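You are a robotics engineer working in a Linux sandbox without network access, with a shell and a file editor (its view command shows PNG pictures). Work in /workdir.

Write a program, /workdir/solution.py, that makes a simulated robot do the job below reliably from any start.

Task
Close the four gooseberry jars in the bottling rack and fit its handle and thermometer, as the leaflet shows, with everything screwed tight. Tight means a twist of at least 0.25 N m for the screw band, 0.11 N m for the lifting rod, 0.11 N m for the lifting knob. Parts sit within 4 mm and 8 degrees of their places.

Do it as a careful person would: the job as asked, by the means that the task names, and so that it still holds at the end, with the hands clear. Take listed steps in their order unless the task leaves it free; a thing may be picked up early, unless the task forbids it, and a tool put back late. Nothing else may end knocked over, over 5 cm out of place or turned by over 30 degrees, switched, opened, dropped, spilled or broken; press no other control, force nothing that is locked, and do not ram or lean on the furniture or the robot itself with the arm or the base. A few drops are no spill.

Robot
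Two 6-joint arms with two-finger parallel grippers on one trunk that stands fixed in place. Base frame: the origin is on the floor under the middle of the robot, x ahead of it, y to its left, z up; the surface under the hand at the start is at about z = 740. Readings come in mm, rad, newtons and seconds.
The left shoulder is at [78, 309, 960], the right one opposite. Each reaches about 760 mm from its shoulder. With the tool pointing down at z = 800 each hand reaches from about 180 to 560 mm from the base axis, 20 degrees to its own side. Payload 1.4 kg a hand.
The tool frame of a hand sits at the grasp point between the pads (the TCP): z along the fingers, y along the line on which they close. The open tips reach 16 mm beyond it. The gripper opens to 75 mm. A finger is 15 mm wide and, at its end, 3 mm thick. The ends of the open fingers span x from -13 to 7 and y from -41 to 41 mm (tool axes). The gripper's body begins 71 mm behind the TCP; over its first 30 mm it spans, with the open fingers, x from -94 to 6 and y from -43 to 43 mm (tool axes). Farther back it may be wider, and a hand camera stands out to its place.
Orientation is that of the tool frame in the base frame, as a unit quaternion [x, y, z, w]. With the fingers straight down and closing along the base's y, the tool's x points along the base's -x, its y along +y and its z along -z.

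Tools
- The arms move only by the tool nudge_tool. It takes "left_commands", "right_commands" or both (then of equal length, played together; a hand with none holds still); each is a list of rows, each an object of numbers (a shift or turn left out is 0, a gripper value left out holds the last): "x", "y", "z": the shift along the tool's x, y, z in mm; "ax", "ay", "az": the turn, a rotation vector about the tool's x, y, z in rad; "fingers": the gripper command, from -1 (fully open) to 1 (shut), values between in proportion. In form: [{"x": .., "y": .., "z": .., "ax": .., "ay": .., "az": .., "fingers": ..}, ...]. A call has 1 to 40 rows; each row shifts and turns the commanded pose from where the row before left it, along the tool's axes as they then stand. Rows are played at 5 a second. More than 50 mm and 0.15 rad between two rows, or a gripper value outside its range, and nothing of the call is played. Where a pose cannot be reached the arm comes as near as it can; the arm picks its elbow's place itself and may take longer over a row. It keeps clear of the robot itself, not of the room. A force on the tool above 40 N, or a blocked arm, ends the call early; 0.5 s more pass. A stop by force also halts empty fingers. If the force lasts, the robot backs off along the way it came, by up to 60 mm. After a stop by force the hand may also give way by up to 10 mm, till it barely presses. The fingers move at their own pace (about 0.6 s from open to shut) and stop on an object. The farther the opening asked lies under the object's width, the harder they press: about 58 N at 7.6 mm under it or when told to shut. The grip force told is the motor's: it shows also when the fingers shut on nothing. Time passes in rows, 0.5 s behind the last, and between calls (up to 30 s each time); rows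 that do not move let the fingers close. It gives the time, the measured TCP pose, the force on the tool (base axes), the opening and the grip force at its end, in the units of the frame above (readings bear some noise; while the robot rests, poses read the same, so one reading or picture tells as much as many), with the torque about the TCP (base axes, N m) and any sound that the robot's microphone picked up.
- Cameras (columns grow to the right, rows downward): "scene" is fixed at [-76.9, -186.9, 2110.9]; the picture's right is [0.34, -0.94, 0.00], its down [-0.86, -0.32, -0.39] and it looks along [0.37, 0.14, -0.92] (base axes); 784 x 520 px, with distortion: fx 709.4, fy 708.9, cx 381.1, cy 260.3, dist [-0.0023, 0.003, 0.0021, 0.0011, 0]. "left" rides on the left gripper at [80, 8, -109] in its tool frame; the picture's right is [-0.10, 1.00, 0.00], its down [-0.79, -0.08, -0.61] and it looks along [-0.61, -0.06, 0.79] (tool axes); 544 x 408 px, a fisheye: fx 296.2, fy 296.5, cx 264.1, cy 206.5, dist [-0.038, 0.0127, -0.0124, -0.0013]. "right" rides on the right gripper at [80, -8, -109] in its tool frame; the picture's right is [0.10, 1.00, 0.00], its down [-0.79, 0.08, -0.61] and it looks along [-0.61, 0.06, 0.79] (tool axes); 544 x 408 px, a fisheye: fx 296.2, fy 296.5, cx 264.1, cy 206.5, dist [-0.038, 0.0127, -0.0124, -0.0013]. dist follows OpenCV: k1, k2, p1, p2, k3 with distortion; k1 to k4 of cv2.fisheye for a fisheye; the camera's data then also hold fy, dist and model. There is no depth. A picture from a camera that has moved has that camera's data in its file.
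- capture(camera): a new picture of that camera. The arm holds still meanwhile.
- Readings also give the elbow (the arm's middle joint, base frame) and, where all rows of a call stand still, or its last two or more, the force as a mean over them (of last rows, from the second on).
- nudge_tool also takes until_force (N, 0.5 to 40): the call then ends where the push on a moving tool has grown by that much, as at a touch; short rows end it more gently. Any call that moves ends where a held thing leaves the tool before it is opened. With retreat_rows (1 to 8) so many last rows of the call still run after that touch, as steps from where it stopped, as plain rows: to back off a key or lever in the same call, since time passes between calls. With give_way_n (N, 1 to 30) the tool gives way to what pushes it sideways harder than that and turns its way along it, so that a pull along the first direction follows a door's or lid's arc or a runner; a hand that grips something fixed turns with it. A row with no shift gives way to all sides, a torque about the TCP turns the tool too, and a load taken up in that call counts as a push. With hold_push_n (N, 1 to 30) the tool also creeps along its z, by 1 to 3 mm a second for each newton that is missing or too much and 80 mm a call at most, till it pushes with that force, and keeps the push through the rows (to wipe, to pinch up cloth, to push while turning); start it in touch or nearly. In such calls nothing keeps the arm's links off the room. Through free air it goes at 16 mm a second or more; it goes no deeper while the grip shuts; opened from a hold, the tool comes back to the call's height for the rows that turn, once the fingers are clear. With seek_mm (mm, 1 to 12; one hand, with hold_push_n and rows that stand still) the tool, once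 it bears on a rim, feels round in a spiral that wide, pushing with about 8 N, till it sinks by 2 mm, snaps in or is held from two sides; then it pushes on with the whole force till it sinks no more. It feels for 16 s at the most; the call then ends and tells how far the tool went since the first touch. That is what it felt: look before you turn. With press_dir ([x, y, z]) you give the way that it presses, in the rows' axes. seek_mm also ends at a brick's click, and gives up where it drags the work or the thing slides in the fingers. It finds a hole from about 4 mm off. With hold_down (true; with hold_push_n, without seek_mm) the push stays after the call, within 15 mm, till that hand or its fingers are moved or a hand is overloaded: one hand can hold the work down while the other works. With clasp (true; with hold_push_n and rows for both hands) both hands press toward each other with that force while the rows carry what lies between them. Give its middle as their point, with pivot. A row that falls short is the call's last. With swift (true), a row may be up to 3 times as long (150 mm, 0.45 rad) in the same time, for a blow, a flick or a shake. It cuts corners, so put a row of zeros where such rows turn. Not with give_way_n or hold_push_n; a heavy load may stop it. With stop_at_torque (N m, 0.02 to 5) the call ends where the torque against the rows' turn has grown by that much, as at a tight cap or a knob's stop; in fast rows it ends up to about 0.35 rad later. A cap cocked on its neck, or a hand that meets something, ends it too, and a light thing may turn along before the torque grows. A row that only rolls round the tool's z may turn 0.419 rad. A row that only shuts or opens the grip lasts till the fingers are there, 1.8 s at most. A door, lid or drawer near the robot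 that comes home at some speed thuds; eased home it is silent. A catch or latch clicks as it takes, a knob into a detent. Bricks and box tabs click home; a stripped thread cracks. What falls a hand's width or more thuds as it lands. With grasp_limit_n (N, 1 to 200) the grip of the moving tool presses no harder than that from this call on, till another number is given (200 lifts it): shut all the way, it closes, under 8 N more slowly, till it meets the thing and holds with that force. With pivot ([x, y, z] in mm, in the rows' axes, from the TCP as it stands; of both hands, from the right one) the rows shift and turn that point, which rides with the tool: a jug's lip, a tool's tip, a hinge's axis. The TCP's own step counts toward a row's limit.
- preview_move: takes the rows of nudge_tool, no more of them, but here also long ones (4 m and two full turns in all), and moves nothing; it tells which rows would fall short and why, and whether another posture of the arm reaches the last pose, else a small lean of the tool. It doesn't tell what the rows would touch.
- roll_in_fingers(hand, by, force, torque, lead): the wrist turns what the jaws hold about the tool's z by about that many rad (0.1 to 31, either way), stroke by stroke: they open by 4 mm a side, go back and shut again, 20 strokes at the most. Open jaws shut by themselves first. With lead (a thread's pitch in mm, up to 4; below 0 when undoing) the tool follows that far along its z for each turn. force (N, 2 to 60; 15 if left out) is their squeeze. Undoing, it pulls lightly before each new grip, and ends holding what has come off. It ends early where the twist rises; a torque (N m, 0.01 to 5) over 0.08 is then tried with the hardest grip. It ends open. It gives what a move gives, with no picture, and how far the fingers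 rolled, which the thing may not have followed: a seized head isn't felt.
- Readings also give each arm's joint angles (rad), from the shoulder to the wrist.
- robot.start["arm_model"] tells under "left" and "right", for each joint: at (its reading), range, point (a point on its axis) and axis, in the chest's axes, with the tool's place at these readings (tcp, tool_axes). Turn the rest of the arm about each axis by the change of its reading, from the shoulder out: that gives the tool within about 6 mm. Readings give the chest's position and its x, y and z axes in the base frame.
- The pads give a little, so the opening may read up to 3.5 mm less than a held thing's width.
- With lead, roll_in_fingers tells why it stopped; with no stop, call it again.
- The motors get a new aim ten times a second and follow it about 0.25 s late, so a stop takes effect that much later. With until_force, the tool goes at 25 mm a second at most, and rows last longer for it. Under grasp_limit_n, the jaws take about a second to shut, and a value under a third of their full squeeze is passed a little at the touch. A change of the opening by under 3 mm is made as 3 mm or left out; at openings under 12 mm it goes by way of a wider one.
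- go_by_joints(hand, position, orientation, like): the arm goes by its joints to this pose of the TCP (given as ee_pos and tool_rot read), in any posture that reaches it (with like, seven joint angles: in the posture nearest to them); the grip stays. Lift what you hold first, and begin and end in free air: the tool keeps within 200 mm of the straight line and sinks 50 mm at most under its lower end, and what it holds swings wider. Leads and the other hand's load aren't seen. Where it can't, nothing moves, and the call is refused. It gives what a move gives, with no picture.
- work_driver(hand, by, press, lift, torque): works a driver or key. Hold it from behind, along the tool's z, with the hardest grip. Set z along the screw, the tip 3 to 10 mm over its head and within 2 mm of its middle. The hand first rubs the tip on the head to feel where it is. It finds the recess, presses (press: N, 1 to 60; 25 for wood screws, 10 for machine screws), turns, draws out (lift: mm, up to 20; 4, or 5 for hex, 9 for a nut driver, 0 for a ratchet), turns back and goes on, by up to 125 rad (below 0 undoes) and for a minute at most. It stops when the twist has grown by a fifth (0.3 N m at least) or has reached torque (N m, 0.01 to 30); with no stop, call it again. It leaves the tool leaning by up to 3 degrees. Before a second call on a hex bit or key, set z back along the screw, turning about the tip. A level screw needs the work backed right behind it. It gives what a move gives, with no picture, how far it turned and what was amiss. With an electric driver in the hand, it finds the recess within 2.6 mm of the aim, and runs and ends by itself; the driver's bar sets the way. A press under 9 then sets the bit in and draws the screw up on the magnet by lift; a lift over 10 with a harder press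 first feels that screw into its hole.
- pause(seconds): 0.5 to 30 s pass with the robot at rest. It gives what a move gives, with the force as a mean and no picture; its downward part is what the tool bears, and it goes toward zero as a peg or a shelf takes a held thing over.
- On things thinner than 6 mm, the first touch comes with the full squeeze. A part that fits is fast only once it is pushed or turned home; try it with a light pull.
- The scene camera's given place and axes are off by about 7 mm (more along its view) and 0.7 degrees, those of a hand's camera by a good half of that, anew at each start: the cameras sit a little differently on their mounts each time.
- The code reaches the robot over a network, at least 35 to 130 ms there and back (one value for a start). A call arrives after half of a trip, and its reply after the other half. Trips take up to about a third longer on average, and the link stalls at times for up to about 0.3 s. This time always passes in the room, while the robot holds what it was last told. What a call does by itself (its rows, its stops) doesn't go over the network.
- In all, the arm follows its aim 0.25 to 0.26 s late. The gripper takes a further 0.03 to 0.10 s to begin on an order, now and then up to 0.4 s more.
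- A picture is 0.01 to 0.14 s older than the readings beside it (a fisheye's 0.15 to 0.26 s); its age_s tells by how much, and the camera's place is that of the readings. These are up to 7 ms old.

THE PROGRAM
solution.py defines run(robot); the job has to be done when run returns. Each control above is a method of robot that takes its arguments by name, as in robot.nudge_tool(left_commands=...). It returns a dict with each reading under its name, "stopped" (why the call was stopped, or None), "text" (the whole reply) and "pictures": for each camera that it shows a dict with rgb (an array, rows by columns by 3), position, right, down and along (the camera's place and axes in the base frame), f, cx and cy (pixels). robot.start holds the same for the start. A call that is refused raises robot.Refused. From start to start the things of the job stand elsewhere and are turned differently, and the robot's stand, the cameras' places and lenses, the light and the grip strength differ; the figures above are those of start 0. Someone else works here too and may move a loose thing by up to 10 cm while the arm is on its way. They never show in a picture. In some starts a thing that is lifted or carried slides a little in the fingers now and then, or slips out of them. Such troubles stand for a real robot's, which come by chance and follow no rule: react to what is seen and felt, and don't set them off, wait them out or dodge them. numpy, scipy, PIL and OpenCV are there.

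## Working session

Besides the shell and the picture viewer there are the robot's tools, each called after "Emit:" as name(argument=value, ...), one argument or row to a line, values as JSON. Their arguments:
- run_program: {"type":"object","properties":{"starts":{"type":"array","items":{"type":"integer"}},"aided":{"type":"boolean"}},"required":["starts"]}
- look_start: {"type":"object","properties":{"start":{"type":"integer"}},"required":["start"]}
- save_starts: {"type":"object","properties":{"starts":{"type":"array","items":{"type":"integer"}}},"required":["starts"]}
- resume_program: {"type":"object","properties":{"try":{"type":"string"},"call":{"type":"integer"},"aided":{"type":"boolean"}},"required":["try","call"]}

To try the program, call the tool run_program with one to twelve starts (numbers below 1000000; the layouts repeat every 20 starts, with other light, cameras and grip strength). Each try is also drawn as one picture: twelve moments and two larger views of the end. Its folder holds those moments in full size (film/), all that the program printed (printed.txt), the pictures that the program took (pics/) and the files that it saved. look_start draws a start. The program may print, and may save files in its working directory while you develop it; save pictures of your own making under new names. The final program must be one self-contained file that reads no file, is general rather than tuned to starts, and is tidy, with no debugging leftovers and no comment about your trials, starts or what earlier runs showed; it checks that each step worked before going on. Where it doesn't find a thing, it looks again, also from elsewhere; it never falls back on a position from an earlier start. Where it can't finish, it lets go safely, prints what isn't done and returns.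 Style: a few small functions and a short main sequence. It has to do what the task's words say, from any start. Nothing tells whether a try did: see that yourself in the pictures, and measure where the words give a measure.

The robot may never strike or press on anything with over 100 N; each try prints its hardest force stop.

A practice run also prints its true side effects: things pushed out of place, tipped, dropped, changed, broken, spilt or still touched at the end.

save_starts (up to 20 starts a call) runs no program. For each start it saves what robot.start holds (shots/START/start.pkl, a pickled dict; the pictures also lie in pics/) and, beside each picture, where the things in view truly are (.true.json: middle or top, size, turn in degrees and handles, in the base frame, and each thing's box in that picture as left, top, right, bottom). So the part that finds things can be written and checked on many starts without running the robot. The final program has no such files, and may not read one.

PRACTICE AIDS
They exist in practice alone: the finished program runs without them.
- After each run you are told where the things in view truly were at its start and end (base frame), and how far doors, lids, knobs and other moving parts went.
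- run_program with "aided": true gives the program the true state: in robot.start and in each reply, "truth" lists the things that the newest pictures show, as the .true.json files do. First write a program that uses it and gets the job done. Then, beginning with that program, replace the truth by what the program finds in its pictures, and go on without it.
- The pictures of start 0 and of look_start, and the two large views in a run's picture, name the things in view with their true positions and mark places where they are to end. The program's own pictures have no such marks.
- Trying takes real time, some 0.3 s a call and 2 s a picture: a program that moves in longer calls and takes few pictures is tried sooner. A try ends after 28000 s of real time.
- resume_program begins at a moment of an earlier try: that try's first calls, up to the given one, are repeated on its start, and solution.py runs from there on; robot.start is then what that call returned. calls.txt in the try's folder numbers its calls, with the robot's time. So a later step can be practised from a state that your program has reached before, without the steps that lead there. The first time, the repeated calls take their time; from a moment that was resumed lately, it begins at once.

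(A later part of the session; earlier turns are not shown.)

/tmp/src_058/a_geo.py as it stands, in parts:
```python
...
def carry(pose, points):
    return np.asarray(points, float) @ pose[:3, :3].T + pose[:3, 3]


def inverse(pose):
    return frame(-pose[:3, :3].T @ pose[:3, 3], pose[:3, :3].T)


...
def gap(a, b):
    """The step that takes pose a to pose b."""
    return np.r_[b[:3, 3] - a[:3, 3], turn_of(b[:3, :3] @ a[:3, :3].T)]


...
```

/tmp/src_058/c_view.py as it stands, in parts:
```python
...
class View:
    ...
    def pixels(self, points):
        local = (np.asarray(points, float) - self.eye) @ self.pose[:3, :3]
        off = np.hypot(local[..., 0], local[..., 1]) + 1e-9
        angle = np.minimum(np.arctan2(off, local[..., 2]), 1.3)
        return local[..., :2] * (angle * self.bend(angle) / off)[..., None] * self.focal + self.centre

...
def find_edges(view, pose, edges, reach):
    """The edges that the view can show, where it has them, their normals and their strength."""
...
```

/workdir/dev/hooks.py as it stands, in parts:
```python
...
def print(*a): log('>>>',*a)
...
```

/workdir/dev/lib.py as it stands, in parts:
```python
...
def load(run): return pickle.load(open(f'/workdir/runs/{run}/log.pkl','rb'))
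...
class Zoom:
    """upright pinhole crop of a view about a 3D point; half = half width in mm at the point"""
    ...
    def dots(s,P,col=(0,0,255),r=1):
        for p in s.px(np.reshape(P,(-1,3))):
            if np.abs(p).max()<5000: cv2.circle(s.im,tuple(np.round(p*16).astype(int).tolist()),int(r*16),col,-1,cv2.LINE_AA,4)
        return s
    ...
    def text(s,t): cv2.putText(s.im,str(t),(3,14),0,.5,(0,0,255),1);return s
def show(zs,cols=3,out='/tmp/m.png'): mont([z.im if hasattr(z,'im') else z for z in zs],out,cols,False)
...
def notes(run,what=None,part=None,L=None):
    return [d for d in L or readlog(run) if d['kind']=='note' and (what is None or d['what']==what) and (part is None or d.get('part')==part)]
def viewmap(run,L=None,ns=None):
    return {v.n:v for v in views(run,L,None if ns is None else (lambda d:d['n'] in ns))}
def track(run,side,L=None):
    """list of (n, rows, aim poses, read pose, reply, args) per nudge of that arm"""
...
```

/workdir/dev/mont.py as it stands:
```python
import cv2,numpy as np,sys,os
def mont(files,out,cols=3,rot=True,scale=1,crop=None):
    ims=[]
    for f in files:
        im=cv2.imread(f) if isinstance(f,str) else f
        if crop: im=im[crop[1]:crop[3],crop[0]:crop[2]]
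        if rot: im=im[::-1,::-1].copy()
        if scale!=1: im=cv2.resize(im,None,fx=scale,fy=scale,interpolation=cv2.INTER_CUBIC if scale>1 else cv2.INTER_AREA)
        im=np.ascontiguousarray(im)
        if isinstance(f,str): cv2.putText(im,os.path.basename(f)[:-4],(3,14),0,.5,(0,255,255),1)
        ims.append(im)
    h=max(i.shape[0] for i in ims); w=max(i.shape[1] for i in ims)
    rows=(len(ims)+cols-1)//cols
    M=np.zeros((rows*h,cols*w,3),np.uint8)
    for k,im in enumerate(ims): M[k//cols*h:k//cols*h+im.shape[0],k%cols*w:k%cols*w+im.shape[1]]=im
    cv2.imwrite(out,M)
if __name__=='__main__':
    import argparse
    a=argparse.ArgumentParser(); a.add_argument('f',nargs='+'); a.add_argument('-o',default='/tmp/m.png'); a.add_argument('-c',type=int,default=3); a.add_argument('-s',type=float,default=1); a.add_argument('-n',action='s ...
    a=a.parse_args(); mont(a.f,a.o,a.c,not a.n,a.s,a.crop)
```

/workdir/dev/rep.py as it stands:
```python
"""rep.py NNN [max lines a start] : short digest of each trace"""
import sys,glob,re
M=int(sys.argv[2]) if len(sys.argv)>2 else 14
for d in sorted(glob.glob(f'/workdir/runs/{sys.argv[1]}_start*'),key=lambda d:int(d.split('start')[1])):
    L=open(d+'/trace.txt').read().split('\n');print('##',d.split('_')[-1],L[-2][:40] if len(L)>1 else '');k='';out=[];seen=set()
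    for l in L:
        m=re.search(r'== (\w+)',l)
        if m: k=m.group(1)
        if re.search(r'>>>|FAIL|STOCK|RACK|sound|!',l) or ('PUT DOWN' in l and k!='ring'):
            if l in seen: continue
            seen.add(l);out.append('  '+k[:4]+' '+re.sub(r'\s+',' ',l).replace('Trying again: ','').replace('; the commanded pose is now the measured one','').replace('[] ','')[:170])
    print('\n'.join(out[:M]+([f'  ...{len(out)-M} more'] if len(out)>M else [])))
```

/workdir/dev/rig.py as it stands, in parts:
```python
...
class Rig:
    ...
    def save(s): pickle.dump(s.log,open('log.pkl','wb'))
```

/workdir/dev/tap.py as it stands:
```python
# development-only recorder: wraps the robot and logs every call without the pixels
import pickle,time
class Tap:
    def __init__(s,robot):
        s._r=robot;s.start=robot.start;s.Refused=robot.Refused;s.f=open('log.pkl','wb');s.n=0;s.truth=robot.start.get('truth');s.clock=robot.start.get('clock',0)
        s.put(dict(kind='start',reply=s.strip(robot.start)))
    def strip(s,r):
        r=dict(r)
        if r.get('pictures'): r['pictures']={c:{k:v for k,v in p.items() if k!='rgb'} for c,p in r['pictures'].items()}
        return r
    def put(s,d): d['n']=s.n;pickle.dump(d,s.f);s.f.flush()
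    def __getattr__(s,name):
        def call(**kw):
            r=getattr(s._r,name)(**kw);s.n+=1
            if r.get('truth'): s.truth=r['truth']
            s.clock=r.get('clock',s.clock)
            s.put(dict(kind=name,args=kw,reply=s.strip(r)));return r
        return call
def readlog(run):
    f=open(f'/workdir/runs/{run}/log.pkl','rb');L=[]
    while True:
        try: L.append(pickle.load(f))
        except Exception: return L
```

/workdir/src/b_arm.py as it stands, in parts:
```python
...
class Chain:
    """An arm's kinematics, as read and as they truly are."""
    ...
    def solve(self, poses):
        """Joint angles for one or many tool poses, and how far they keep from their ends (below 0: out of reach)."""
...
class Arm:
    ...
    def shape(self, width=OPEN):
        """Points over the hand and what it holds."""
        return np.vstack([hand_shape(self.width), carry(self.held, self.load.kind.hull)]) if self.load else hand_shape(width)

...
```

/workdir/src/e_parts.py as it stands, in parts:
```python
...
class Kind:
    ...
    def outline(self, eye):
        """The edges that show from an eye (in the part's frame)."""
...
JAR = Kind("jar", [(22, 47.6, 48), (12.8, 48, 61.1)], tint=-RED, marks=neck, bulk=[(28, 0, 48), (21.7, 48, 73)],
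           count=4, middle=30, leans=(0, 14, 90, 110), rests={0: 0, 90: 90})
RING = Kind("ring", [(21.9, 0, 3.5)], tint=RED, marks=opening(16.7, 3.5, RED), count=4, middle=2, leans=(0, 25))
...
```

```bash
cd /workdir; cat > /tmp/a.py <<'E'
from lib import *
np.set_printoptions(precision=3)
run='059_start30';L=readlog(run);ch=Chain(L[0]['reply'],'left')
for n,aims,rd,r,args in track(run,'left',L):
    if 934<=n<=949:
        a=ch.solve(aims[-1])[0];q=ch.solve(rd)[0];print(n,len(aims)-1,q,'trail',(a-q)*1e3,gap(rd,aims[-1])[:3].round(1),r['left_contact_force'],[l[:80] for l in r['text'].split('\n') if 'reach' in l or 'short' in l])
print(ch.low,ch.high)
E
dev/py /tmp/a.py
```

```text
934 2 [ 0.064  0.249  1.983  0.59   1.574 -0.053] trail [  2.246 -31.9     5.488  15.484   3.186  22.013] [-3.  -1.   8.4] [2.0, -1.1, -2.3] []
935 2 [ 0.064  0.238  1.958  0.642  1.574 -0.056] trail [  3.722 -22.669   1.834   4.909   4.314  26.224] [-0.2 -1.7  6.7] [0.4, 0.0, -2.4] []
936 25 [0.751 0.901 0.598 1.32  1.595 0.051] trail [ -3.551  23.258 -63.444  30.461   8.51   21.179] [ 3.6 -0.3  5.1] [-1.7, 1.4, -2.2] []
938 12 [0.759 0.899 0.822 1.1   1.595 0.056] trail [ -5.173  26.505 -52.048  22.888   9.503  22.018] [ 5.4 -0.6  1. ] [-0.4, -0.9, -0.4] []
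939 3 [0.751 0.918 0.824 1.08  1.601 0.058] trail [ -9.329  19.593 -51.925  18.883   6.144  19.937] [ 7.6 -0.2  4.5] [-1.8, 1.1, -1.9] []
940 2 [0.748 0.919 0.849 1.053 1.603 0.059] trail [ -9.335  20.916 -50.159  21.807   3.93   17.493] [6.7 0.3 3.2] [-0.2, -1.2, -0.3] []
941 4 [0.748 0.9   0.889 1.022 1.6   0.058] trail [-10.513  40.707 -36.849   4.676   5.447  16.348] [ 7.1  1.1 -9.8] [3.0, -3.9, 4.0] []
942 1 [0.745 0.903 0.883 1.032 1.597 0.06 ] trail [ -5.1    16.51  -48.446  34.518   9.852  17.647] [3.7 1.4 4.5] [-5.1, 5.4, -2.7] []
943 5 [0.735 0.932 0.804 1.091 1.599 0.051] trail [ -6.697  14.033 -42.172  19.69    4.505  11.122] [5.2 0.4 4.4] [-1.3, 0.9, -1.3] []
944 2 [0.74  0.92  0.849 1.051 1.597 0.045] trail [ -2.743  12.132 -48.031  23.853   5.962  14.722] [ 4.4 -1.6  6.9] [1.4, -1.2, 0.5] []
945 4 [0.741 0.903 0.885 1.026 1.6   0.045] trail [ -3.265  28.436 -30.97    1.394   3.214  15.281] [ 4.6 -2.1 -5.3] [-1.2, 1.7, 1.4] []
946 1 [0.739 0.903 0.88  1.035 1.598 0.044] trail [ -1.714  11.205 -50.456  38.756   6.449  15.123] [ 2.  -0.   7.6] [-0.2, 0.0, -0.9] []
947 3 [0.74  0.916 0.835 1.074 1.598 0.045] trail [ -2.108  20.077 -53.373  29.772   5.42   15.247] [ 3.4 -1.3  4.3] [-0.4, 1.4, -2.3] []
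948 2 [0.741 0.919 0.853 1.055 1.597 0.046] trail [ -3.138  15.589 -33.051  17.078   5.353  14.731] [ 3.  -0.2  1.1] [1.4, -2.0, 1.9] []
949 4 [0.742 0.899 0.891 1.027 1.601 0.044] trail [ -4.331  22.04  -19.111  -7.781   1.318  16.908] [ 4.7 -2.  -5.2] [1.2, -1.7, 4.1] []
[-2.583 -1.536  0.48  -1.536  0.035 -2.059] [3.019 2.059 3.054 1.536 3.107 2.059]
```

```bash
cd /workdir; cat > /tmp/a.py <<'E'
from lib import *
np.set_printoptions(precision=1)
R=[]
for d in sorted(glob.glob('/workdir/runs/059_*')):
    run=os.path.basename(d);L=readlog(run);caps={x['n'] for x in L if x['kind']=='capture'}
    for h in('left','right'):
        ch=Chain(L[0]['reply'],h)
        for n,aims,rd,r,args in track(run,h,L):
            if n+1 in caps and len(aims)>6 and not r['stopped']:
                a=ch.solve(aims[-1])[0];q=ch.solve(rd)[0];R.append(np.r_[q,(a-q)*1e3,gap(rd,aims[-1])[:3],int(run.split('start')[1]),h=='left',r[h+'_gripper_width']])
R=np.array(R);np.save('/tmp/trail.npy',R)
for a,b in((0,.6),(.6,.7),(.7,.87),(.87,1.1),(1.1,1.4),(1.4,1.8),(1.8,3)):
    m=(R[:,2]>a)&(R[:,2]<=b);print(a,b,m.sum(),R[m,6:15].mean(0),R[m,6:15].std(0))
print()
for s in np.unique(R[:,15]):
  for h in(0,1):
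    m=(R[:,15]==s)&(R[:,16]==h)&(R[:,2]<1.1);k=(R[:,15]==s)&(R[:,16]==h)&(R[:,2]>1.4)
    if m.sum()>3: print(int(s),h,m.sum(),R[m,6:12].mean(0),R[m,6:12].std(0),R[k,6:12].mean(0))
E
dev/py /tmp/a.py
```

```text
0 0.6 27 [  1.6 -23.9  40.   24.1   2.5  -3.3 -11.3  -3.8   1.3] [ 2.9 27.9 50.9 46.9  5.9  9.2 15.8  5.   5.5]
0.6 0.7 40 [-0.3  2.4 -0.3 -1.5  1.6  0.3  0.3 -0.3 -1. ] [ 3.6 16.3 32.9 19.   4.2  7.6  1.9  1.6  3.3]
0.7 0.87 208 [ 0.   1.7 -0.4 -0.9 -0.3 -1.3  0.1  0.3 -0.6] [ 3.6 17.  30.7 17.4  5.4  7.9  3.1  1.9  3.5]
0.87 1.1 470 [ 1.   2.7 -3.   0.4  1.1 -0.2  0.3  0.2 -0.3] [ 3.8 11.4 18.9 17.8  5.8  7.4  3.4  2.1  3.2]
1.1 1.4 1105 [ 2.  -0.7  2.8 -4.7  0.8 -1.4  0.6 -0.4 -0.4] [ 5.5 13.  20.9 15.6  6.5  6.6  2.6  2.1  2.5]
1.4 1.8 1035 [-0.  -2.8  4.1 -4.6  0.4 -4.4 -0.1 -0.3 -0.2] [ 5.7 11.9 17.  12.6  5.2  8.4  2.1  2.1  2.5]
1.8 3 393 [-0.3  0.6  1.  -3.9 -0.6 -2.1  0.5 -0.1 -0.2] [ 5.2  8.2  9.  11.2  6.3  8.2  2.   1.7  2.4]

20 0 18 [-2.1 -2.7  7.1 -4.4 -3.5 -6. ] [ 2.7 10.  15.2  8.9  4.8  4.4] [-1.5 -1.4  3.7 -1.6 -0.8 -3.9]
20 1 122 [ 1.1  0.9 -7.2  7.3  5.4  6.4] [ 2.9  5.4 10.7  6.7  1.9  3. ] [-0.5 -1.  -5.6  6.2  4.4  2.5]
22 0 47 [ 2.7  5.4 -7.3  4.5 -0.4 -2. ] [ 3.4 11.3 20.2 11.9  6.9  8.3] [ 2.1 -0.3 -1.4  0.2  0.5  2. ]
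22 1 15 [ 0.4  3.1 -0.2 -1.8  2.9 -0.7] [ 3.3  7.1 13.4  8.3  4.3  4.1] [-0.2 -4.8  3.7 -2.5  1.  -0.3]
26 0 11 [ 1.4 -7.1  3.6 -3.7  1.   4.6] [ 3.2 14.7 16.3 12.9  4.4  3.5] [ 0.3  1.2 -0.3 -0.2  0.1 -0.7]
26 1 26 [  0.8   8.  -12.1   6.6   1.2   3.2] [ 3.1 13.4 26.5 15.2  5.2  9.1] [ 0.5  1.  -4.9  2.2  1.1  1.4]
27 0 16 [-0.5 -4.9  7.6 -3.2  0.3 -2.1] [ 4.8 12.3 16.7 11.1  5.4  4.8] [-1.9 -7.  -1.   6.4 -0.8 -3.3]
27 1 50 [ -0.6   8.8 -11.4   3.2   0.3   1.9] [ 3.  12.  23.8 13.4  4.8  6.5] [-0.8  3.1 -1.8 -1.5  0.3  1. ]
30 0 22 [  1.2  13.4 -23.9  12.7   0.7  -3.8] [ 3.1 11.2 19.5 11.5  4.1  7.2] [-1.3  1.5 -1.4 -2.8 -1.4 -2.2]
30 1 28 [-2.7  7.5 -9.8  6.  -0.8  2.3] [ 3.3 15.6 28.6 14.   6.3  8.8] [-0.4 -0.9  1.   0.2  0.1  4.1]
31 0 50 [-0.5  4.7 -3.8  2.3 -3.4 -4.5] [ 3.9 14.5 21.6 13.4  4.6  7.8] [-3.  -1.1  1.7 -0.3 -0.4 -2.2]
31 1 17 [  0.5  13.1 -18.4   7.2   2.9  -0.4] [ 4.6  9.7 14.6  8.4  4.5  5. ] [ 0.8  5.  -8.4  5.   3.9  1.2]
34 0 95 [  1.5 -10.4  22.3  -8.8  -0.4  -7.1] [ 3.2 26.9 46.  45.2  6.3  6.3] [ -2.2  -8.7  18.  -19.8   0.4  -9.8]
34 1 29 [ 4.5  3.7 -0.3 -1.7 -1.3 -3. ] [2.8 6.  9.2 7.3 4.  3. ] [ 2.1  4.7 -6.4  4.  -1.8 -6.5]
35 0 25 [ 0.7 -0.8 -1.5 -0.9  1.5  1.8] [ 3.4  8.7 11.9 11.4  6.2  4.8] [ 2.3 -4.   4.7 -4.3 -0.   1.1]
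35 1 51 [-0.6 -2.1 10.3 -6.7  1.6  1.9] [ 3.7 13.8 24.5 13.8  4.9  8.9] [-1.3 -4.1  6.1 -6.1  0.3 -1.9]
36 0 52 [-1.2 -1.1  7.6 -2.  -2.8 -2.9] [ 4.   9.7 19.5 11.9  4.9  6.1] [-2.3 -2.6  1.1  0.9 -2.2 -1.3]
53 0 37 [ 3.7  4.1 -3.6 -3.   4.2 -1.3] [ 3.6  6.9 12.4  8.7  5.8  7.3] [ 4.  -3.9  8.3 -9.7  1.5 -0.7]
53 1 31 [ 0.3  4.3 -4.9  3.8 -0.7 -3.1] [ 2.5 11.6 18.2 11.8  4.1  4.7] [-1.9 -1.4 -2.6  2.   0.9 -5.4]
```

```bash
cd /workdir && grep -H "slipped\|load lost\|sound" runs/05[4-9]*/trace.txt | sed 's/runs\///; s/\/trace.txt//; s/  */ /g' | cut -c1-200 | head -30; f(){ awk -v a=$2 -v b=$3 '$1>=a && $1<=b' runs/059_start$1/trace.txt | sed 's/np.float64//g; s/  */ /g' | cut -c1-150; echo; }; f 30 1130 1260; python dev/rep.py 059 12 | sed -n '/start53/,$p'
```

```text
054_start53: 244 428 load lost w 0.0
054_start53: 244 428 >>> Trying again: the jar has slipped.
059_start30: 342 634 >>> Trying again: the ring has slipped.
059_start30:1177 2103 load lost w 0.7
059_start30:1177 2103 >>> Trying again: the knob has slipped.
059_start31: 135 282 load lost w 0.0
059_start31: 135 282 >>> Trying again: the jar has slipped.
059_start53: 623 1053 >>> Trying again: the ring has slipped.
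1134 1990 inspect knob l [617.5 290. 757. ] lean 92.1 yaw -29 moved [1.8 3.1 0.7] score 0.46 elbow 1.22 1.14 
1134 1990 leg l hold 1 cost 4.3 to [328.7 388.7 775. ]
1136 2022 refine [ 0. -0. -0.][ 0. -0.1 0.3] score 0.31 share 0.47 
1136 2022 refine [ 0.3 -0.8 0. ][0. 0. 0.] score 0.36 share 0.54 
1143 2029 at l pitch 115 [2.3 0.5 1.9][ 0.2 -0.6 0.1] F [-2.3 -0.4 -0.2]
1145 2031 load w 19.4 pad [ 3.2 -0.1 12.3] [-0.7 -0.1 -0.5][ 0. -0.2 0. ] share 0.24 
1149 2037 load w 19.4 pad [ 2.6 -0.1 11.9] [-0.7 0. -0.4][0. 0.1 0. ] share 0.37 
1152 2041 press -5 from [-0.2 0.9 6.9] to [ 0.4 0.8 -4.3] F [-0.3 0.5 0.1] w 19.4
1153 2042 press -10 from [ 0.4 0.8 -4.3] to [ 0.2 0.8 -7.3] F [0.5 0.4 3.8] w 19.4
1154 2043 press -15 from [ 0.2 0.8 -7.3] to [ 0.3 0.7 -8.1] F [-1.9 0. 7.5] w 19.4
1157 2047 PUT DOWN knob [342.6 403.1 761.7] lean 105
1161 2081 inspect knob l [329. 385.4 756.7] lean 90.3 yaw 15 moved [ 0.4 -3.4 -5.2] score 0.28 elbow 2.20 2.02 
1161 2081 leg l hold 0 cost 2.9 to [442.5 -23.4 876. ]
1163 2087 refine [-0. 0.6 1.2][-0. 0. 1.1] score 0.20 share 0.44 
1163 2087 refine [0.1 0.5 0.1][-0. 0. -0.] score 0.21 share 0.49 
1170 2094 at l pitch 60 [6.2 3.3 1.4][ 0.6 -0.9 0.2] F [-0.2 0.1 0.5]
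1172 2096 load w 36.4 pad [ 6.2 -0.1 13.5] [-0.3 -0.1 -0.3][ 0. -0.1 -0.1] share 0.32 
1175 2100 ! left stopped in row 5 (left hand): the held thing left the tool; the commanded pose is now the measured one [] [] [368.8 419.7 862.3]
1175 2100 >>> Trying again: the left hand was stopped on its way.
1177 2103 load lost w 0.7
1177 2103 >>> Trying again: the knob has slipped.
1181 2109 inspect FAIL knob [301.9 459.7 768.5] [0.15, array([296.4, 491. , 747.3]), 69] 
1181 2109 >>> Trying again: the knob is not where it was.
1218 2177 inspect knob l [337.9 392.4 748.8] lean 62.0 yaw -12 moved [ 1.7 -0. 0. ] score 0.34 elbow 2.32 2.14 
1218 2177 leg l hold 0 cost 2.1 to [442.5 -23.4 876. ]
1220 2186 refine [-0.3 -0.1 0.3][ 0.1 -0.2 0.4] score 0.06 share 0.34 
1220 2186 refine [-0.5 0.8 0. ][-0. -0. 0.] score 0.09 share 0.25 
1224 2190 at l pitch 35 [0.4 1. 0. ][-0.2 -0.1 -0.1] F [-0.1 0.9 -1.1]
1226 2192 load w 37.4 pad [ 0.8 0. 11. ] [-0.4 0. -0.2][-0. -0.1 0. ] share 0.28 
1230 2201 load w 37.4 pad [ 0.6 -0.1 10.9] [-0.2 -0.1 -0.1][-0. 0.2 0. ] share 0.30 
1230 2201 rack [-0.6 0.8 -0.1][-0. 0. 0.] share 0.68 count 13
1230 2201 aim [442.9 -22.9 876.1] [0.4 0.5 0.1] share 0.62
1234 2206 press -3 from [-0.4 -0.4 9.7] to [ 0.7 -0.3 5.3] F [ 0.5 -1.4 1.8] w 37.4
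1238 2210 press -3 from [0.1 0.2 7.7] to [ 0.8 -0.4 4.9] F [-0.1 0.4 3.6] w 37.4
1242 2214 press -3 from [0.3 0.5 8.6] to [ 1.4 -0. 3.9] F [-0.1 1.7 3.6] w 37.4
1246 2219 press -3 from [-0.3 0.2 10.8] to [ 0.3 -0.6 4.9] F [-1.2 0.3 2.2] w 37.4
1250 2224 press -3 from [ 0.2 -0.5 9.1] to [ 1. -0.9 5.2] F [ 0. -0.5 3.3] w 37.4
1254 2228 press -3 from [0.2 1.8 7. ] to [ 1.3 -0.1 5. ] F [ 2.9 -1.2 3.3] w 37.4
1258 2233 press -3 from [-0.6 -0.5 10.2] to [ 1.7 -0.9 3.7] F [-0.8 0.2 1.6] w 37.4

## start53 2074  3420 end cpu 464
  jar  182 327 >>> the jar does not go in.
  jar  190 338 PUT DOWN jar [339.6 60.4 792.3] lean 0
  ring  351 616 >>> the fingers did not get the ring.
  ring  369 641 >>> the fingers did not get the ring.
  ring  415 718 >>> the ring does not seem to sit right.
  ring  419 724 RACK found [ 0.4 -0.9 0.1][ 0. 0. -0.] [np.float64(0.94), np.float64(0.38), np.float64(0.28), np.float64(0.84)]
  ring  423 730 inspect FAIL ring [505.2 -9. 820.4] [0.15, array([501.6, -8.9, 811.6]), 2] 
  ring  423 730 >>> the ring is not where it was.
  ring  456 768 STOCK rin(225,-189,50)
  ring  460 788 inspect FAIL ring [ 224.9 -189.3 743.8] [0.01, array([ 225.5, -182.6, 747.8]), 17] 
  ring  460 788 >>> the ring is not where it was.
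  ring  494 827 STOCK rin(230,263,31)
  ...69 more
```

```bash
cd /workdir && f(){ awk -v a=$2 -v b=$3 '$1>=a && $1<=b' runs/059_start$1/trace.txt | sed 's/np.float64//g; s/  */ /g' | cut -c1-170; echo; }; f 31 120 160; f 53 140 200; f 53 385 423; f 30 330 360
```

```text
 121 260 inspect jar r [ 353.9 -162.2 740.2] lean 0.0 yaw 12 moved [ 0.3 0.5 -0.1] score 0.27 elbow 1.98 1.82 truth[353.0, -164.0, 776.0]740.0 y-18.0 t0
 121 260 leg r hold 0 cost 0.0 to [ 473.6 -124.7 748. ]
 123 266 refine [ 0.8 -0.1 0.1][ 0. 0. -0.] score 0.33 share 0.32 truth[353.0, -164.0, 776.0]740.0 y-18.0 t0
 123 266 refine [-0. -0.2 0. ][ 0. 0. -0.] score 0.33 share 0.35 truth[353.0, -164.0, 776.0]740.0 y-18.0 t0
 128 272 at r pitch 0 [-0.7 -0.2 -0.4][-0.1 0.4 -0.1] F [0.3 1. 0.4]
 130 274 load w 51.8 pad [ 1.9 0. 11.1] [0. 0. 0.][0. 0. 0.] share 0.35 truth[353.0, -164.0, 776.0]740.0 y-18.0 t0
 133 279 ! right stopped in row 8 (right hand): the held thing left the tool; the commanded pose is now the measured one [] [] [ 476.8 -123.9 878.5]
 133 279 >>> Trying again: the right hand was stopped on its way.
 135 282 load lost w 0.0
 135 282 >>> Trying again: the jar has slipped.
 139 287 inspect FAIL jar [ 359.1 -299.5 780.2] [0.08, array([ 390.4, -285.8, 778.5]), 110] 
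 139 287 >>> Trying again: the jar is not where it was.

 141 282 press 12 from [-0.1 -0.3 22.4] to [-0.2 -0.2 21.3] F [1.2 0.2 4.3] w 51.5
 145 287 press 12 from [ 0.1 -0.6 24.9] to [ 0.5 -0.5 21.3] F [-0.1 -0.9 2.9] w 51.5
 149 291 press 12 from [-0.2 -0.5 26.8] to [-0.2 -0.5 21.3] F [-0.4 -0.4 3.1] w 51.5
 153 295 press 12 from [ 0.4 -0.2 24.6] to [ 0.6 0.1 21.1] F [0.7 0.6 2.5] w 51.5
 157 300 press 12 from [-0.9 -0.9 24.8] to [ 0.1 -0.2 21.4] F [ 0.1 -1. 2.2] w 51.5
 161 304 press 12 from [ 0.8 -0.1 23.4] to [ 1.1 0.4 21.3] F [-1.6 -1.5 2.9] w 51.5
 165 308 press 12 from [-1.8 0.3 26.5] to [-1.5 -0.2 21.4] F [-0.5 -0.6 2.2] w 51.5
 169 313 press 12 from [ 1. 0.1 25.2] to [ 1.4 0.4 21.1] F [0.9 0.5 3.8] w 51.5
 173 317 press 12 from [-1.2 -1.1 24.4] to [-1.6 -1.1 21.3] F [-0.6 -1.3 3.4] w 51.5
 177 322 press 12 from [ 0.4 -0.5 24.3] to [ 0.7 -0.3 21.4] F [-0.2 -0.4 2.2] w 51.5
 181 326 press 12 from [-1. 1. 26.4] to [-0.7 1. 21.2] F [ 0.6 -0.4 3.1] w 51.5
 182 327 >>> Trying again: the jar does not go in.
 184 331 load w 51.5 pad [ 1.9 0. 11. ] [0. 0. 0.][0. 0. 0.] share 0.85 truth[341.0, 54.0, 792.0]756.0 y89.0 t0
 187 335 press -5 from [-0.4 0.3 13.4] to [-0.4 0.3 12.3] F [3.5 1.8 7. ] w 51.5
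 190 338 PUT DOWN jar [339.6 60.4 792.3] lean 0
 194 344 inspect jar r [339.4 62.6 740.2] lean 0.0 yaw 0 moved [ -0.2 2.3 -22.1] score 0.35 elbow 1.27 1.30 truth[342.0, 54.0, 776.0]740.0 y89.0 t0
 194 344 leg r hold 0 cost 0.1 to [ 406.2 -101.6 748.6]
 196 350 refine [0.2 0.1 0.3][0. 0. 0.] score 0.30 share 0.41 truth[342.0, 54.0, 776.0]740.0 y89.0 t0
 196 350 refine [ 0.1 -0.1 0.2][ 0. 0. -0.] score 0.30 share 0.47 truth[342.0, 54.0, 776.0]740.0 y89.0 t0
 200 355 at r pitch 0 [ 0.3 -0.3 0.5][-0.2 -0. 0.1] F [2.7 3.9 0. ]

 388 683 load w 3.4 pad [ 4.6 -19.9 19.9] [ 0.7 0.2 -0.9][-0.3 1.4 0. ] share 0.23 truth[506.0, -17.0, 858.0]855.0 y-151.0 t2
 388 683 rack [1.5 0.4 0.1][ 0. 0. -0.1] share 0.82 count 33
 388 683 aim [504.8 -8.1 818.3] [ 1. -0.5 -0. ] share 0.51
 392 689 press 0 from [ 1.3 -1.4 6.8] to [-1. -1.1 0.3] F [-6. -3.1 -0.8] w 3.4
 396 693 seated 0.62 [-1.4 -0.3 -0. ] truth[505.0, -15.0, 820.0]818.0 y-151.0 t0
 396 693 stroke r pitch 25 n 18
 398 696 seated 0.55 [-0.5 -1.6 -0.3] truth[505.0, -15.0, 820.0]818.0 y-151.0 t0
 406 706 neck w 40.6
 411 715 neck w 42.8
 411 715 let go w 42.8
 415 718 seated 0.11 [-4.6 -2.1 -0.2] 
 415 718 >>> Trying again: the ring does not seem to sit right.
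 419 724 RACK found [ 0.4 -0.9 0.1][ 0. 0. -0.] [(0.94), (0.38), (0.28), (0.84)]
 423 730 inspect FAIL ring [505.2 -9. 820.4] [0.15, array([501.6, -8.9, 811.6]), 2] 
 423 730 >>> Trying again: the ring is not where it was.

 330 613 inspect ring l [480.2 146.4 761.5] lean 0.0 yaw 0 moved [ 1.3 -0.3 -0. ] score 0.4 elbow 1.03 1.37 truth[485.0, 134.0, 764.0]762.0 y-90.0 t0
 330 613 leg l hold 2 cost 2.8 to [300. 60. 750.]
 332 620 refine [ 1. 0.2 -1.2][-0. 0. -0.] score 0.30 share 0.68 truth[485.0, 134.0, 764.0]762.0 y-90.0 t0
 332 620 refine [0.1 0.3 0. ][-0. -0. -0.] score 0.30 share 0.98 truth[485.0, 134.0, 764.0]762.0 y-90.0 t0
 337 625 at l pitch 35 [ 0.2 -0.2 -0.5][-0.1 0. 0.1] F [ 0.1 0.3 -0.3]
 340 632 load w 4.1 pad [ 0.1 -11.3 24.5] [-0. 0. 0.][ 0. 0. -0.] share 0.08 truth[485.0, 130.0, 768.0]759.0 y-87.0 t20
 341 633 ! left stopped in row 2 (left hand): the held thing left the tool; the commanded pose is now the measured one [] [] [470.4 176.5 793.9]
 342 634 >>> Trying again: the ring has slipped.
 346 643 inspect ring l [481. 138.8 760.4] lean 30.9 yaw 0 moved [ 3.4 -17.5 9.4] score 0.48 elbow 1.43 1.09 truth[485.0, 126.0, 763.0]750.0 y-85.0 t32
 346 643 leg l hold 2 cost 35.9 to [300. 60. 750.]
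 348 653 refine [-0.5 0.2 0.4][0.3 0.5 0.3] score 0.34 share 0.69 truth[485.0, 126.0, 763.0]750.0 y-85.0 t32
 348 653 refine [-0.4 0. -0.2][0. 0. 0.] score 0.42 share 0.95 truth[485.0, 126.0, 763.0]750.0 y-85.0 t32
 355 660 at l pitch 35 [ 0.9 -0.7 0.7][-0.1 -0.3 0.1] F [-0.3 0.4 0.5]
 357 664 let go w 0.0
 360 667 >>> Trying again: the fingers did not get the ring.
```

```bash
cd /workdir && cat > /tmp/a.py <<'E'
from lib import *
import re
np.set_printoptions(precision=1)
D=[]
for d in sorted(glob.glob('/workdir/runs/059_*')):
    run=os.path.basename(d);L=readlog(run)
    if run.endswith('20'): continue
    N=notes(run,L=L);S=[x for x in N if x['what']=='seated' and x['part']=='ring']
    V=viewmap(run,L,{x['views'][0] for x in S}|{x['views'][0] for x in N if x['what']=='aim'})
    st=None
    for x in N:
        if x['what']=='state': st=x
        if x['what']=='load': ld=x
        if x['what']=='aim':
            v=V[x['views'][0]];D.append(dict(run=run,n=x['n'],what='aim',part=st['part'],state=st,pose=x['pose'],view=v,load=ld))
        if x['what']=='seated' and x['part']=='ring':
            v=V[x['views'][0]];D.append(dict(run=run,n=x['n'],what='seated',part='ring',state=st,pose=x['pose'],view=v,score=x['score']))
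for x in D:
    v=x['view'];v.rgb=None;v.raw=None;v.chain=None;v.free=np.packbits(v.free)
pickle.dump(D,open('/tmp/aims.pkl','wb'));print(len(D))
E
dev/py /tmp/a.py; cat >> dev/lib.py <<'E'
def revive(v):
    if v.rgb is None:
        v.raw=cv2.imread(v.file)[...,::-1];v.rgb=cv2.GaussianBlur(np.float32(v.raw),(0,0),0.6);v.free=np.unpackbits(v.free).reshape(v.rgb.shape[:2])
    return v
E
for s in 22 26 27 30 31 34 35 36 53; do echo "#$s"; sed -n '/== ring/,/== lid/p' runs/059_start$s/trace.txt | grep -E "seated|neck|press 0|aim" | sed -E 's/^ *([0-9]+) +[0-9]+ +//; s/truth\[[^]]*\]//; s/ y-?[0-9.]+//; s/press 0 from \[[^]]*\] to/P/; s/ F .*//; s/aim \[[^]]*\] (\[[^]]*\]) share/\nA/; s/seated ([0-9.]+) \[[^]]*\]/s\1/; s/neck w/w/; s/  */ /g' | tr '\n' ' ' | sed 's/ A /\nA /g' | head -9; echo; done
```

```text
294
#22

A 0.47 P [0.8 1.1 1.5] s0.53 818.0 t0 s0.50 818.0 t0 w 42.9 w 42.4 s0.55 818.0 t0 
A 0.49 P [-1. 0.1 2. ] s0.61 818.0 t0 s0.53 818.0 t0 w 43.2 w 43.4 s0.64 818.0 t0 
A 0.22 P [1.1 1.5 3.6] s0.40 815.0 t8 s0.31 815.0 t8 w 43.5 w 47.2 s0.34 815.0 t8 w 43.4 w 47.4 s0.39 816.0 t7 w 42.9 w 47.2 s0.18 815.0 t8 s0.38 815.0 t8 w 43.2 w 47.4 s0.35 815.0 t7 w 42.9 w 44.6 s0.16  
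A 0.31 P [ 0.6 -0.5 3.3] s0.43 817.0 t5 s0.30 817.0 t5 w 43.4 w 43.0 s0.48 818.0 t0 
#26

A 0.48 P [ 0.1 0.9 -0.4] s0.61 818.0 t0 s0.62 818.0 t0 w 42.8 w 42.5 s0.59 818.0 t0 
A 0.49 P [0.9 0.5 1.1] s0.60 818.0 t0 s0.63 818.0 t0 w 42.8 w 42.9 s0.60 818.0 t0 
A 0.33 P [ 0.2 -0. 2.1] s0.61 818.0 t0 s0.45 818.0 t0 w 43.2 w 43.7 s0.57 818.0 t0 
A 0.35 P [-0.4 -0.2 2.5] s0.58 818.0 t0 s0.53 818.0 t0 w 43.1 w 43.1 s0.56 818.0 t0 
#27

A 0.53 P [-0.9 -0.1 2.7] s0.63 818.0 t0 s0.58 818.0 t0 w 43.5 w 43.2 s0.59 818.0 t0 
A 0.42 P [0.7 0.3 2.3] s0.59 818.0 t0 s0.60 818.0 t0 w 42.9 w 42.7 s0.60 818.0 t0 
A 0.47 P [-1.2 0.2 1.1] s0.62 818.0 t0 s0.61 818.0 t0 w 43.7 w 43.5 s0.58 818.0 t0 
A 0.26 P [ 0.8 -0.1 1.5] s0.55 817.0 t5 s0.50 817.0 t5 w 43.5 w 42.9 s0.61 818.0 t0 
#30

A 0.28 P [0.2 0.2 1.6] s0.60 818.0 t0 s0.64 818.0 t0 w 42.8 w 42.8 s0.61 818.0 t0 
A 0.49 P [-1.5 -1. 1.1] s0.63 818.0 t0 s0.62 818.0 t0 w 42.5 w 42.8 s0.60 818.0 t0 
A 0.38 P [-0.2 -0.7 3.4] s0.53 818.0 t0 s0.48 818.0 t0 w 43.5 w 43.2 s0.53 818.0 t0 
A 0.42 P [-0.8 1.4 1.3] s0.59 818.0 t0 s0.63 818.0 t0 w 43.5 w 43.9 s0.60 818.0 t0 
#31

A 0.41 P [0.4 1.5 1.5] s0.52 817.0 t5 s0.30 817.0 t5 w 43.5 w 43.7 s0.63 818.0 t0 
A 0.46 P [-0.4 1.4 1.9] s0.60 818.0 t0 s0.48 818.0 t0 w 43.5 w 43.7 s0.61 818.0 t0 
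A 0.34 P [-0.7 0.8 1.2] s0.45 816.0 t7 s0.39 816.0 t7 w 45.6 w 47.5 
A 0.21 P [ 1.4 -0. 5.2] s0.56 818.0 t0 s0.48 818.0 t0 w 43.2 w 43.5 s0.53 818.0 t0 
A 0.41 P [0.1 0.4 2.6] s0.46 817.0 t6 s0.47 817.0 t6 w 43.7 w 43.5 s0.56 818.0 t0 
#34

A 0.47 P [ 1. -0.3 1.8] s0.58 818.0 t0 s0.55 818.0 t0 w 43.7 w 43.5 s0.61 818.0 t0 
A 0.51 P [1.2 0.9 0.5] s0.60 818.0 t0 s0.54 818.0 t0 w 43.5 w 43.5 s0.60 818.0 t0 
A 0.42 P [0.5 0.1 1.2] s0.58 818.0 t0 s0.42 818.0 t0 w 43.5 w 43.5 s0.59 818.0 t0 
A 0.28 P [-0.3 -0.1 1.6] s0.49 818.0 t5 s0.47 818.0 t5 w 42.4 w 42.7 s0.55 818.0 t0 
#35

A 0.40 P [ 2.3 -1. 2.1] s0.65 818.0 t0 s0.57 818.0 t0 w 42.9 w 42.9 s0.56 818.0 t0 
A 0.52 P [ 0.2 -0.3 1.8] s0.62 818.0 t0 s0.61 818.0 t0 w 43.5 w 43.5 s0.63 818.0 t0 
A 0.44 P [-1. 0.2 1.5] s0.61 818.0 t0 s0.59 818.0 t0 w 43.5 w 43.6 s0.61 818.0 t0 
A 0.30 P [ 0.1 -0.1 1.9] s0.51 817.0 t5 s0.50 817.0 t5 w 43.1 w 43.1 s0.58 818.0 t0 
#36

A 0.49 P [ 0.8 -1.4 1.2] s0.59 818.0 t0 s0.62 818.0 t0 w 43.2 w 42.9 s0.62 818.0 t0 
A 0.47 P [0.3 0.2 0.8] s0.60 818.0 t0 s0.59 818.0 t0 w 42.6 w 42.9 s0.62 818.0 t0 
A 0.33 P [-0.3 -0. 1.7] s0.56 818.0 t0 s0.41 818.0 t0 w 42.9 w 42.6 s0.50 818.0 t0 
A 0.37 P [1.3 0.7 2.8] s0.52 817.0 t6 s0.40 817.0 t6 w 42.9 w 43.5 s0.48 818.0 t0 
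#53

A 0.38 P [-0.3 -0. 1.5] s0.63 818.0 t0 s0.62 818.0 t0 w 44.0 w 43.7 s0.62 818.0 t0 
A 0.51 P [-1. -1.1 0.3] s0.62 818.0 t0 s0.55 818.0 t0 w 40.6 w 42.8 s0.11  
A 0.29 P [-0.2 -0.7 0.8] s0.56 817.0 t4 s0.46 817.0 t4 w 42.6 w 42.8 s0.67 818.0 t0 
A 0.28 P [0.4 0.7 1.9] s0.47 817.0 t5 s0.49 817.0 t5 w 43.1 w 42.8 s0.58 818.0 t0 
```

```bash
cd /workdir && cat > /tmp/a.py <<'E'
from lib import *
D=pickle.load(open('/tmp/aims.pkl','rb'));Z=[]
A=[x for x in D if x['what']=='aim' and x['part']=='ring']
pick=[A[i] for i in (0,2,3,11,16,18,24,28)]
for x in pick:
    v=revive(x['view']);z=Zoom(v,carry(x['pose'],[0,0,70]),62,380)
    for kind,T in ((JAR,x['pose']),(RING,x['load']['pose'])):
        e=kind.outline(carry(inverse(T),v.eye));e,px,n,w=find_edges(v,T,e,2);p0=v.pixels(carry(T,e.points));ok=(w>.3)&(np.abs(((px-p0)*n).sum(1))<.8)
        z.dots(carry(T,e.points[ok]),(255,0,0),1).dots(carry(T,e.points[~ok]),(0,0,255),1)
    Z.append(z.text(f"{x['run'][-2:]} {x['n']}"))
show(Z,4)
E
dev/py /tmp/a.py
```

```text
(no output)
```

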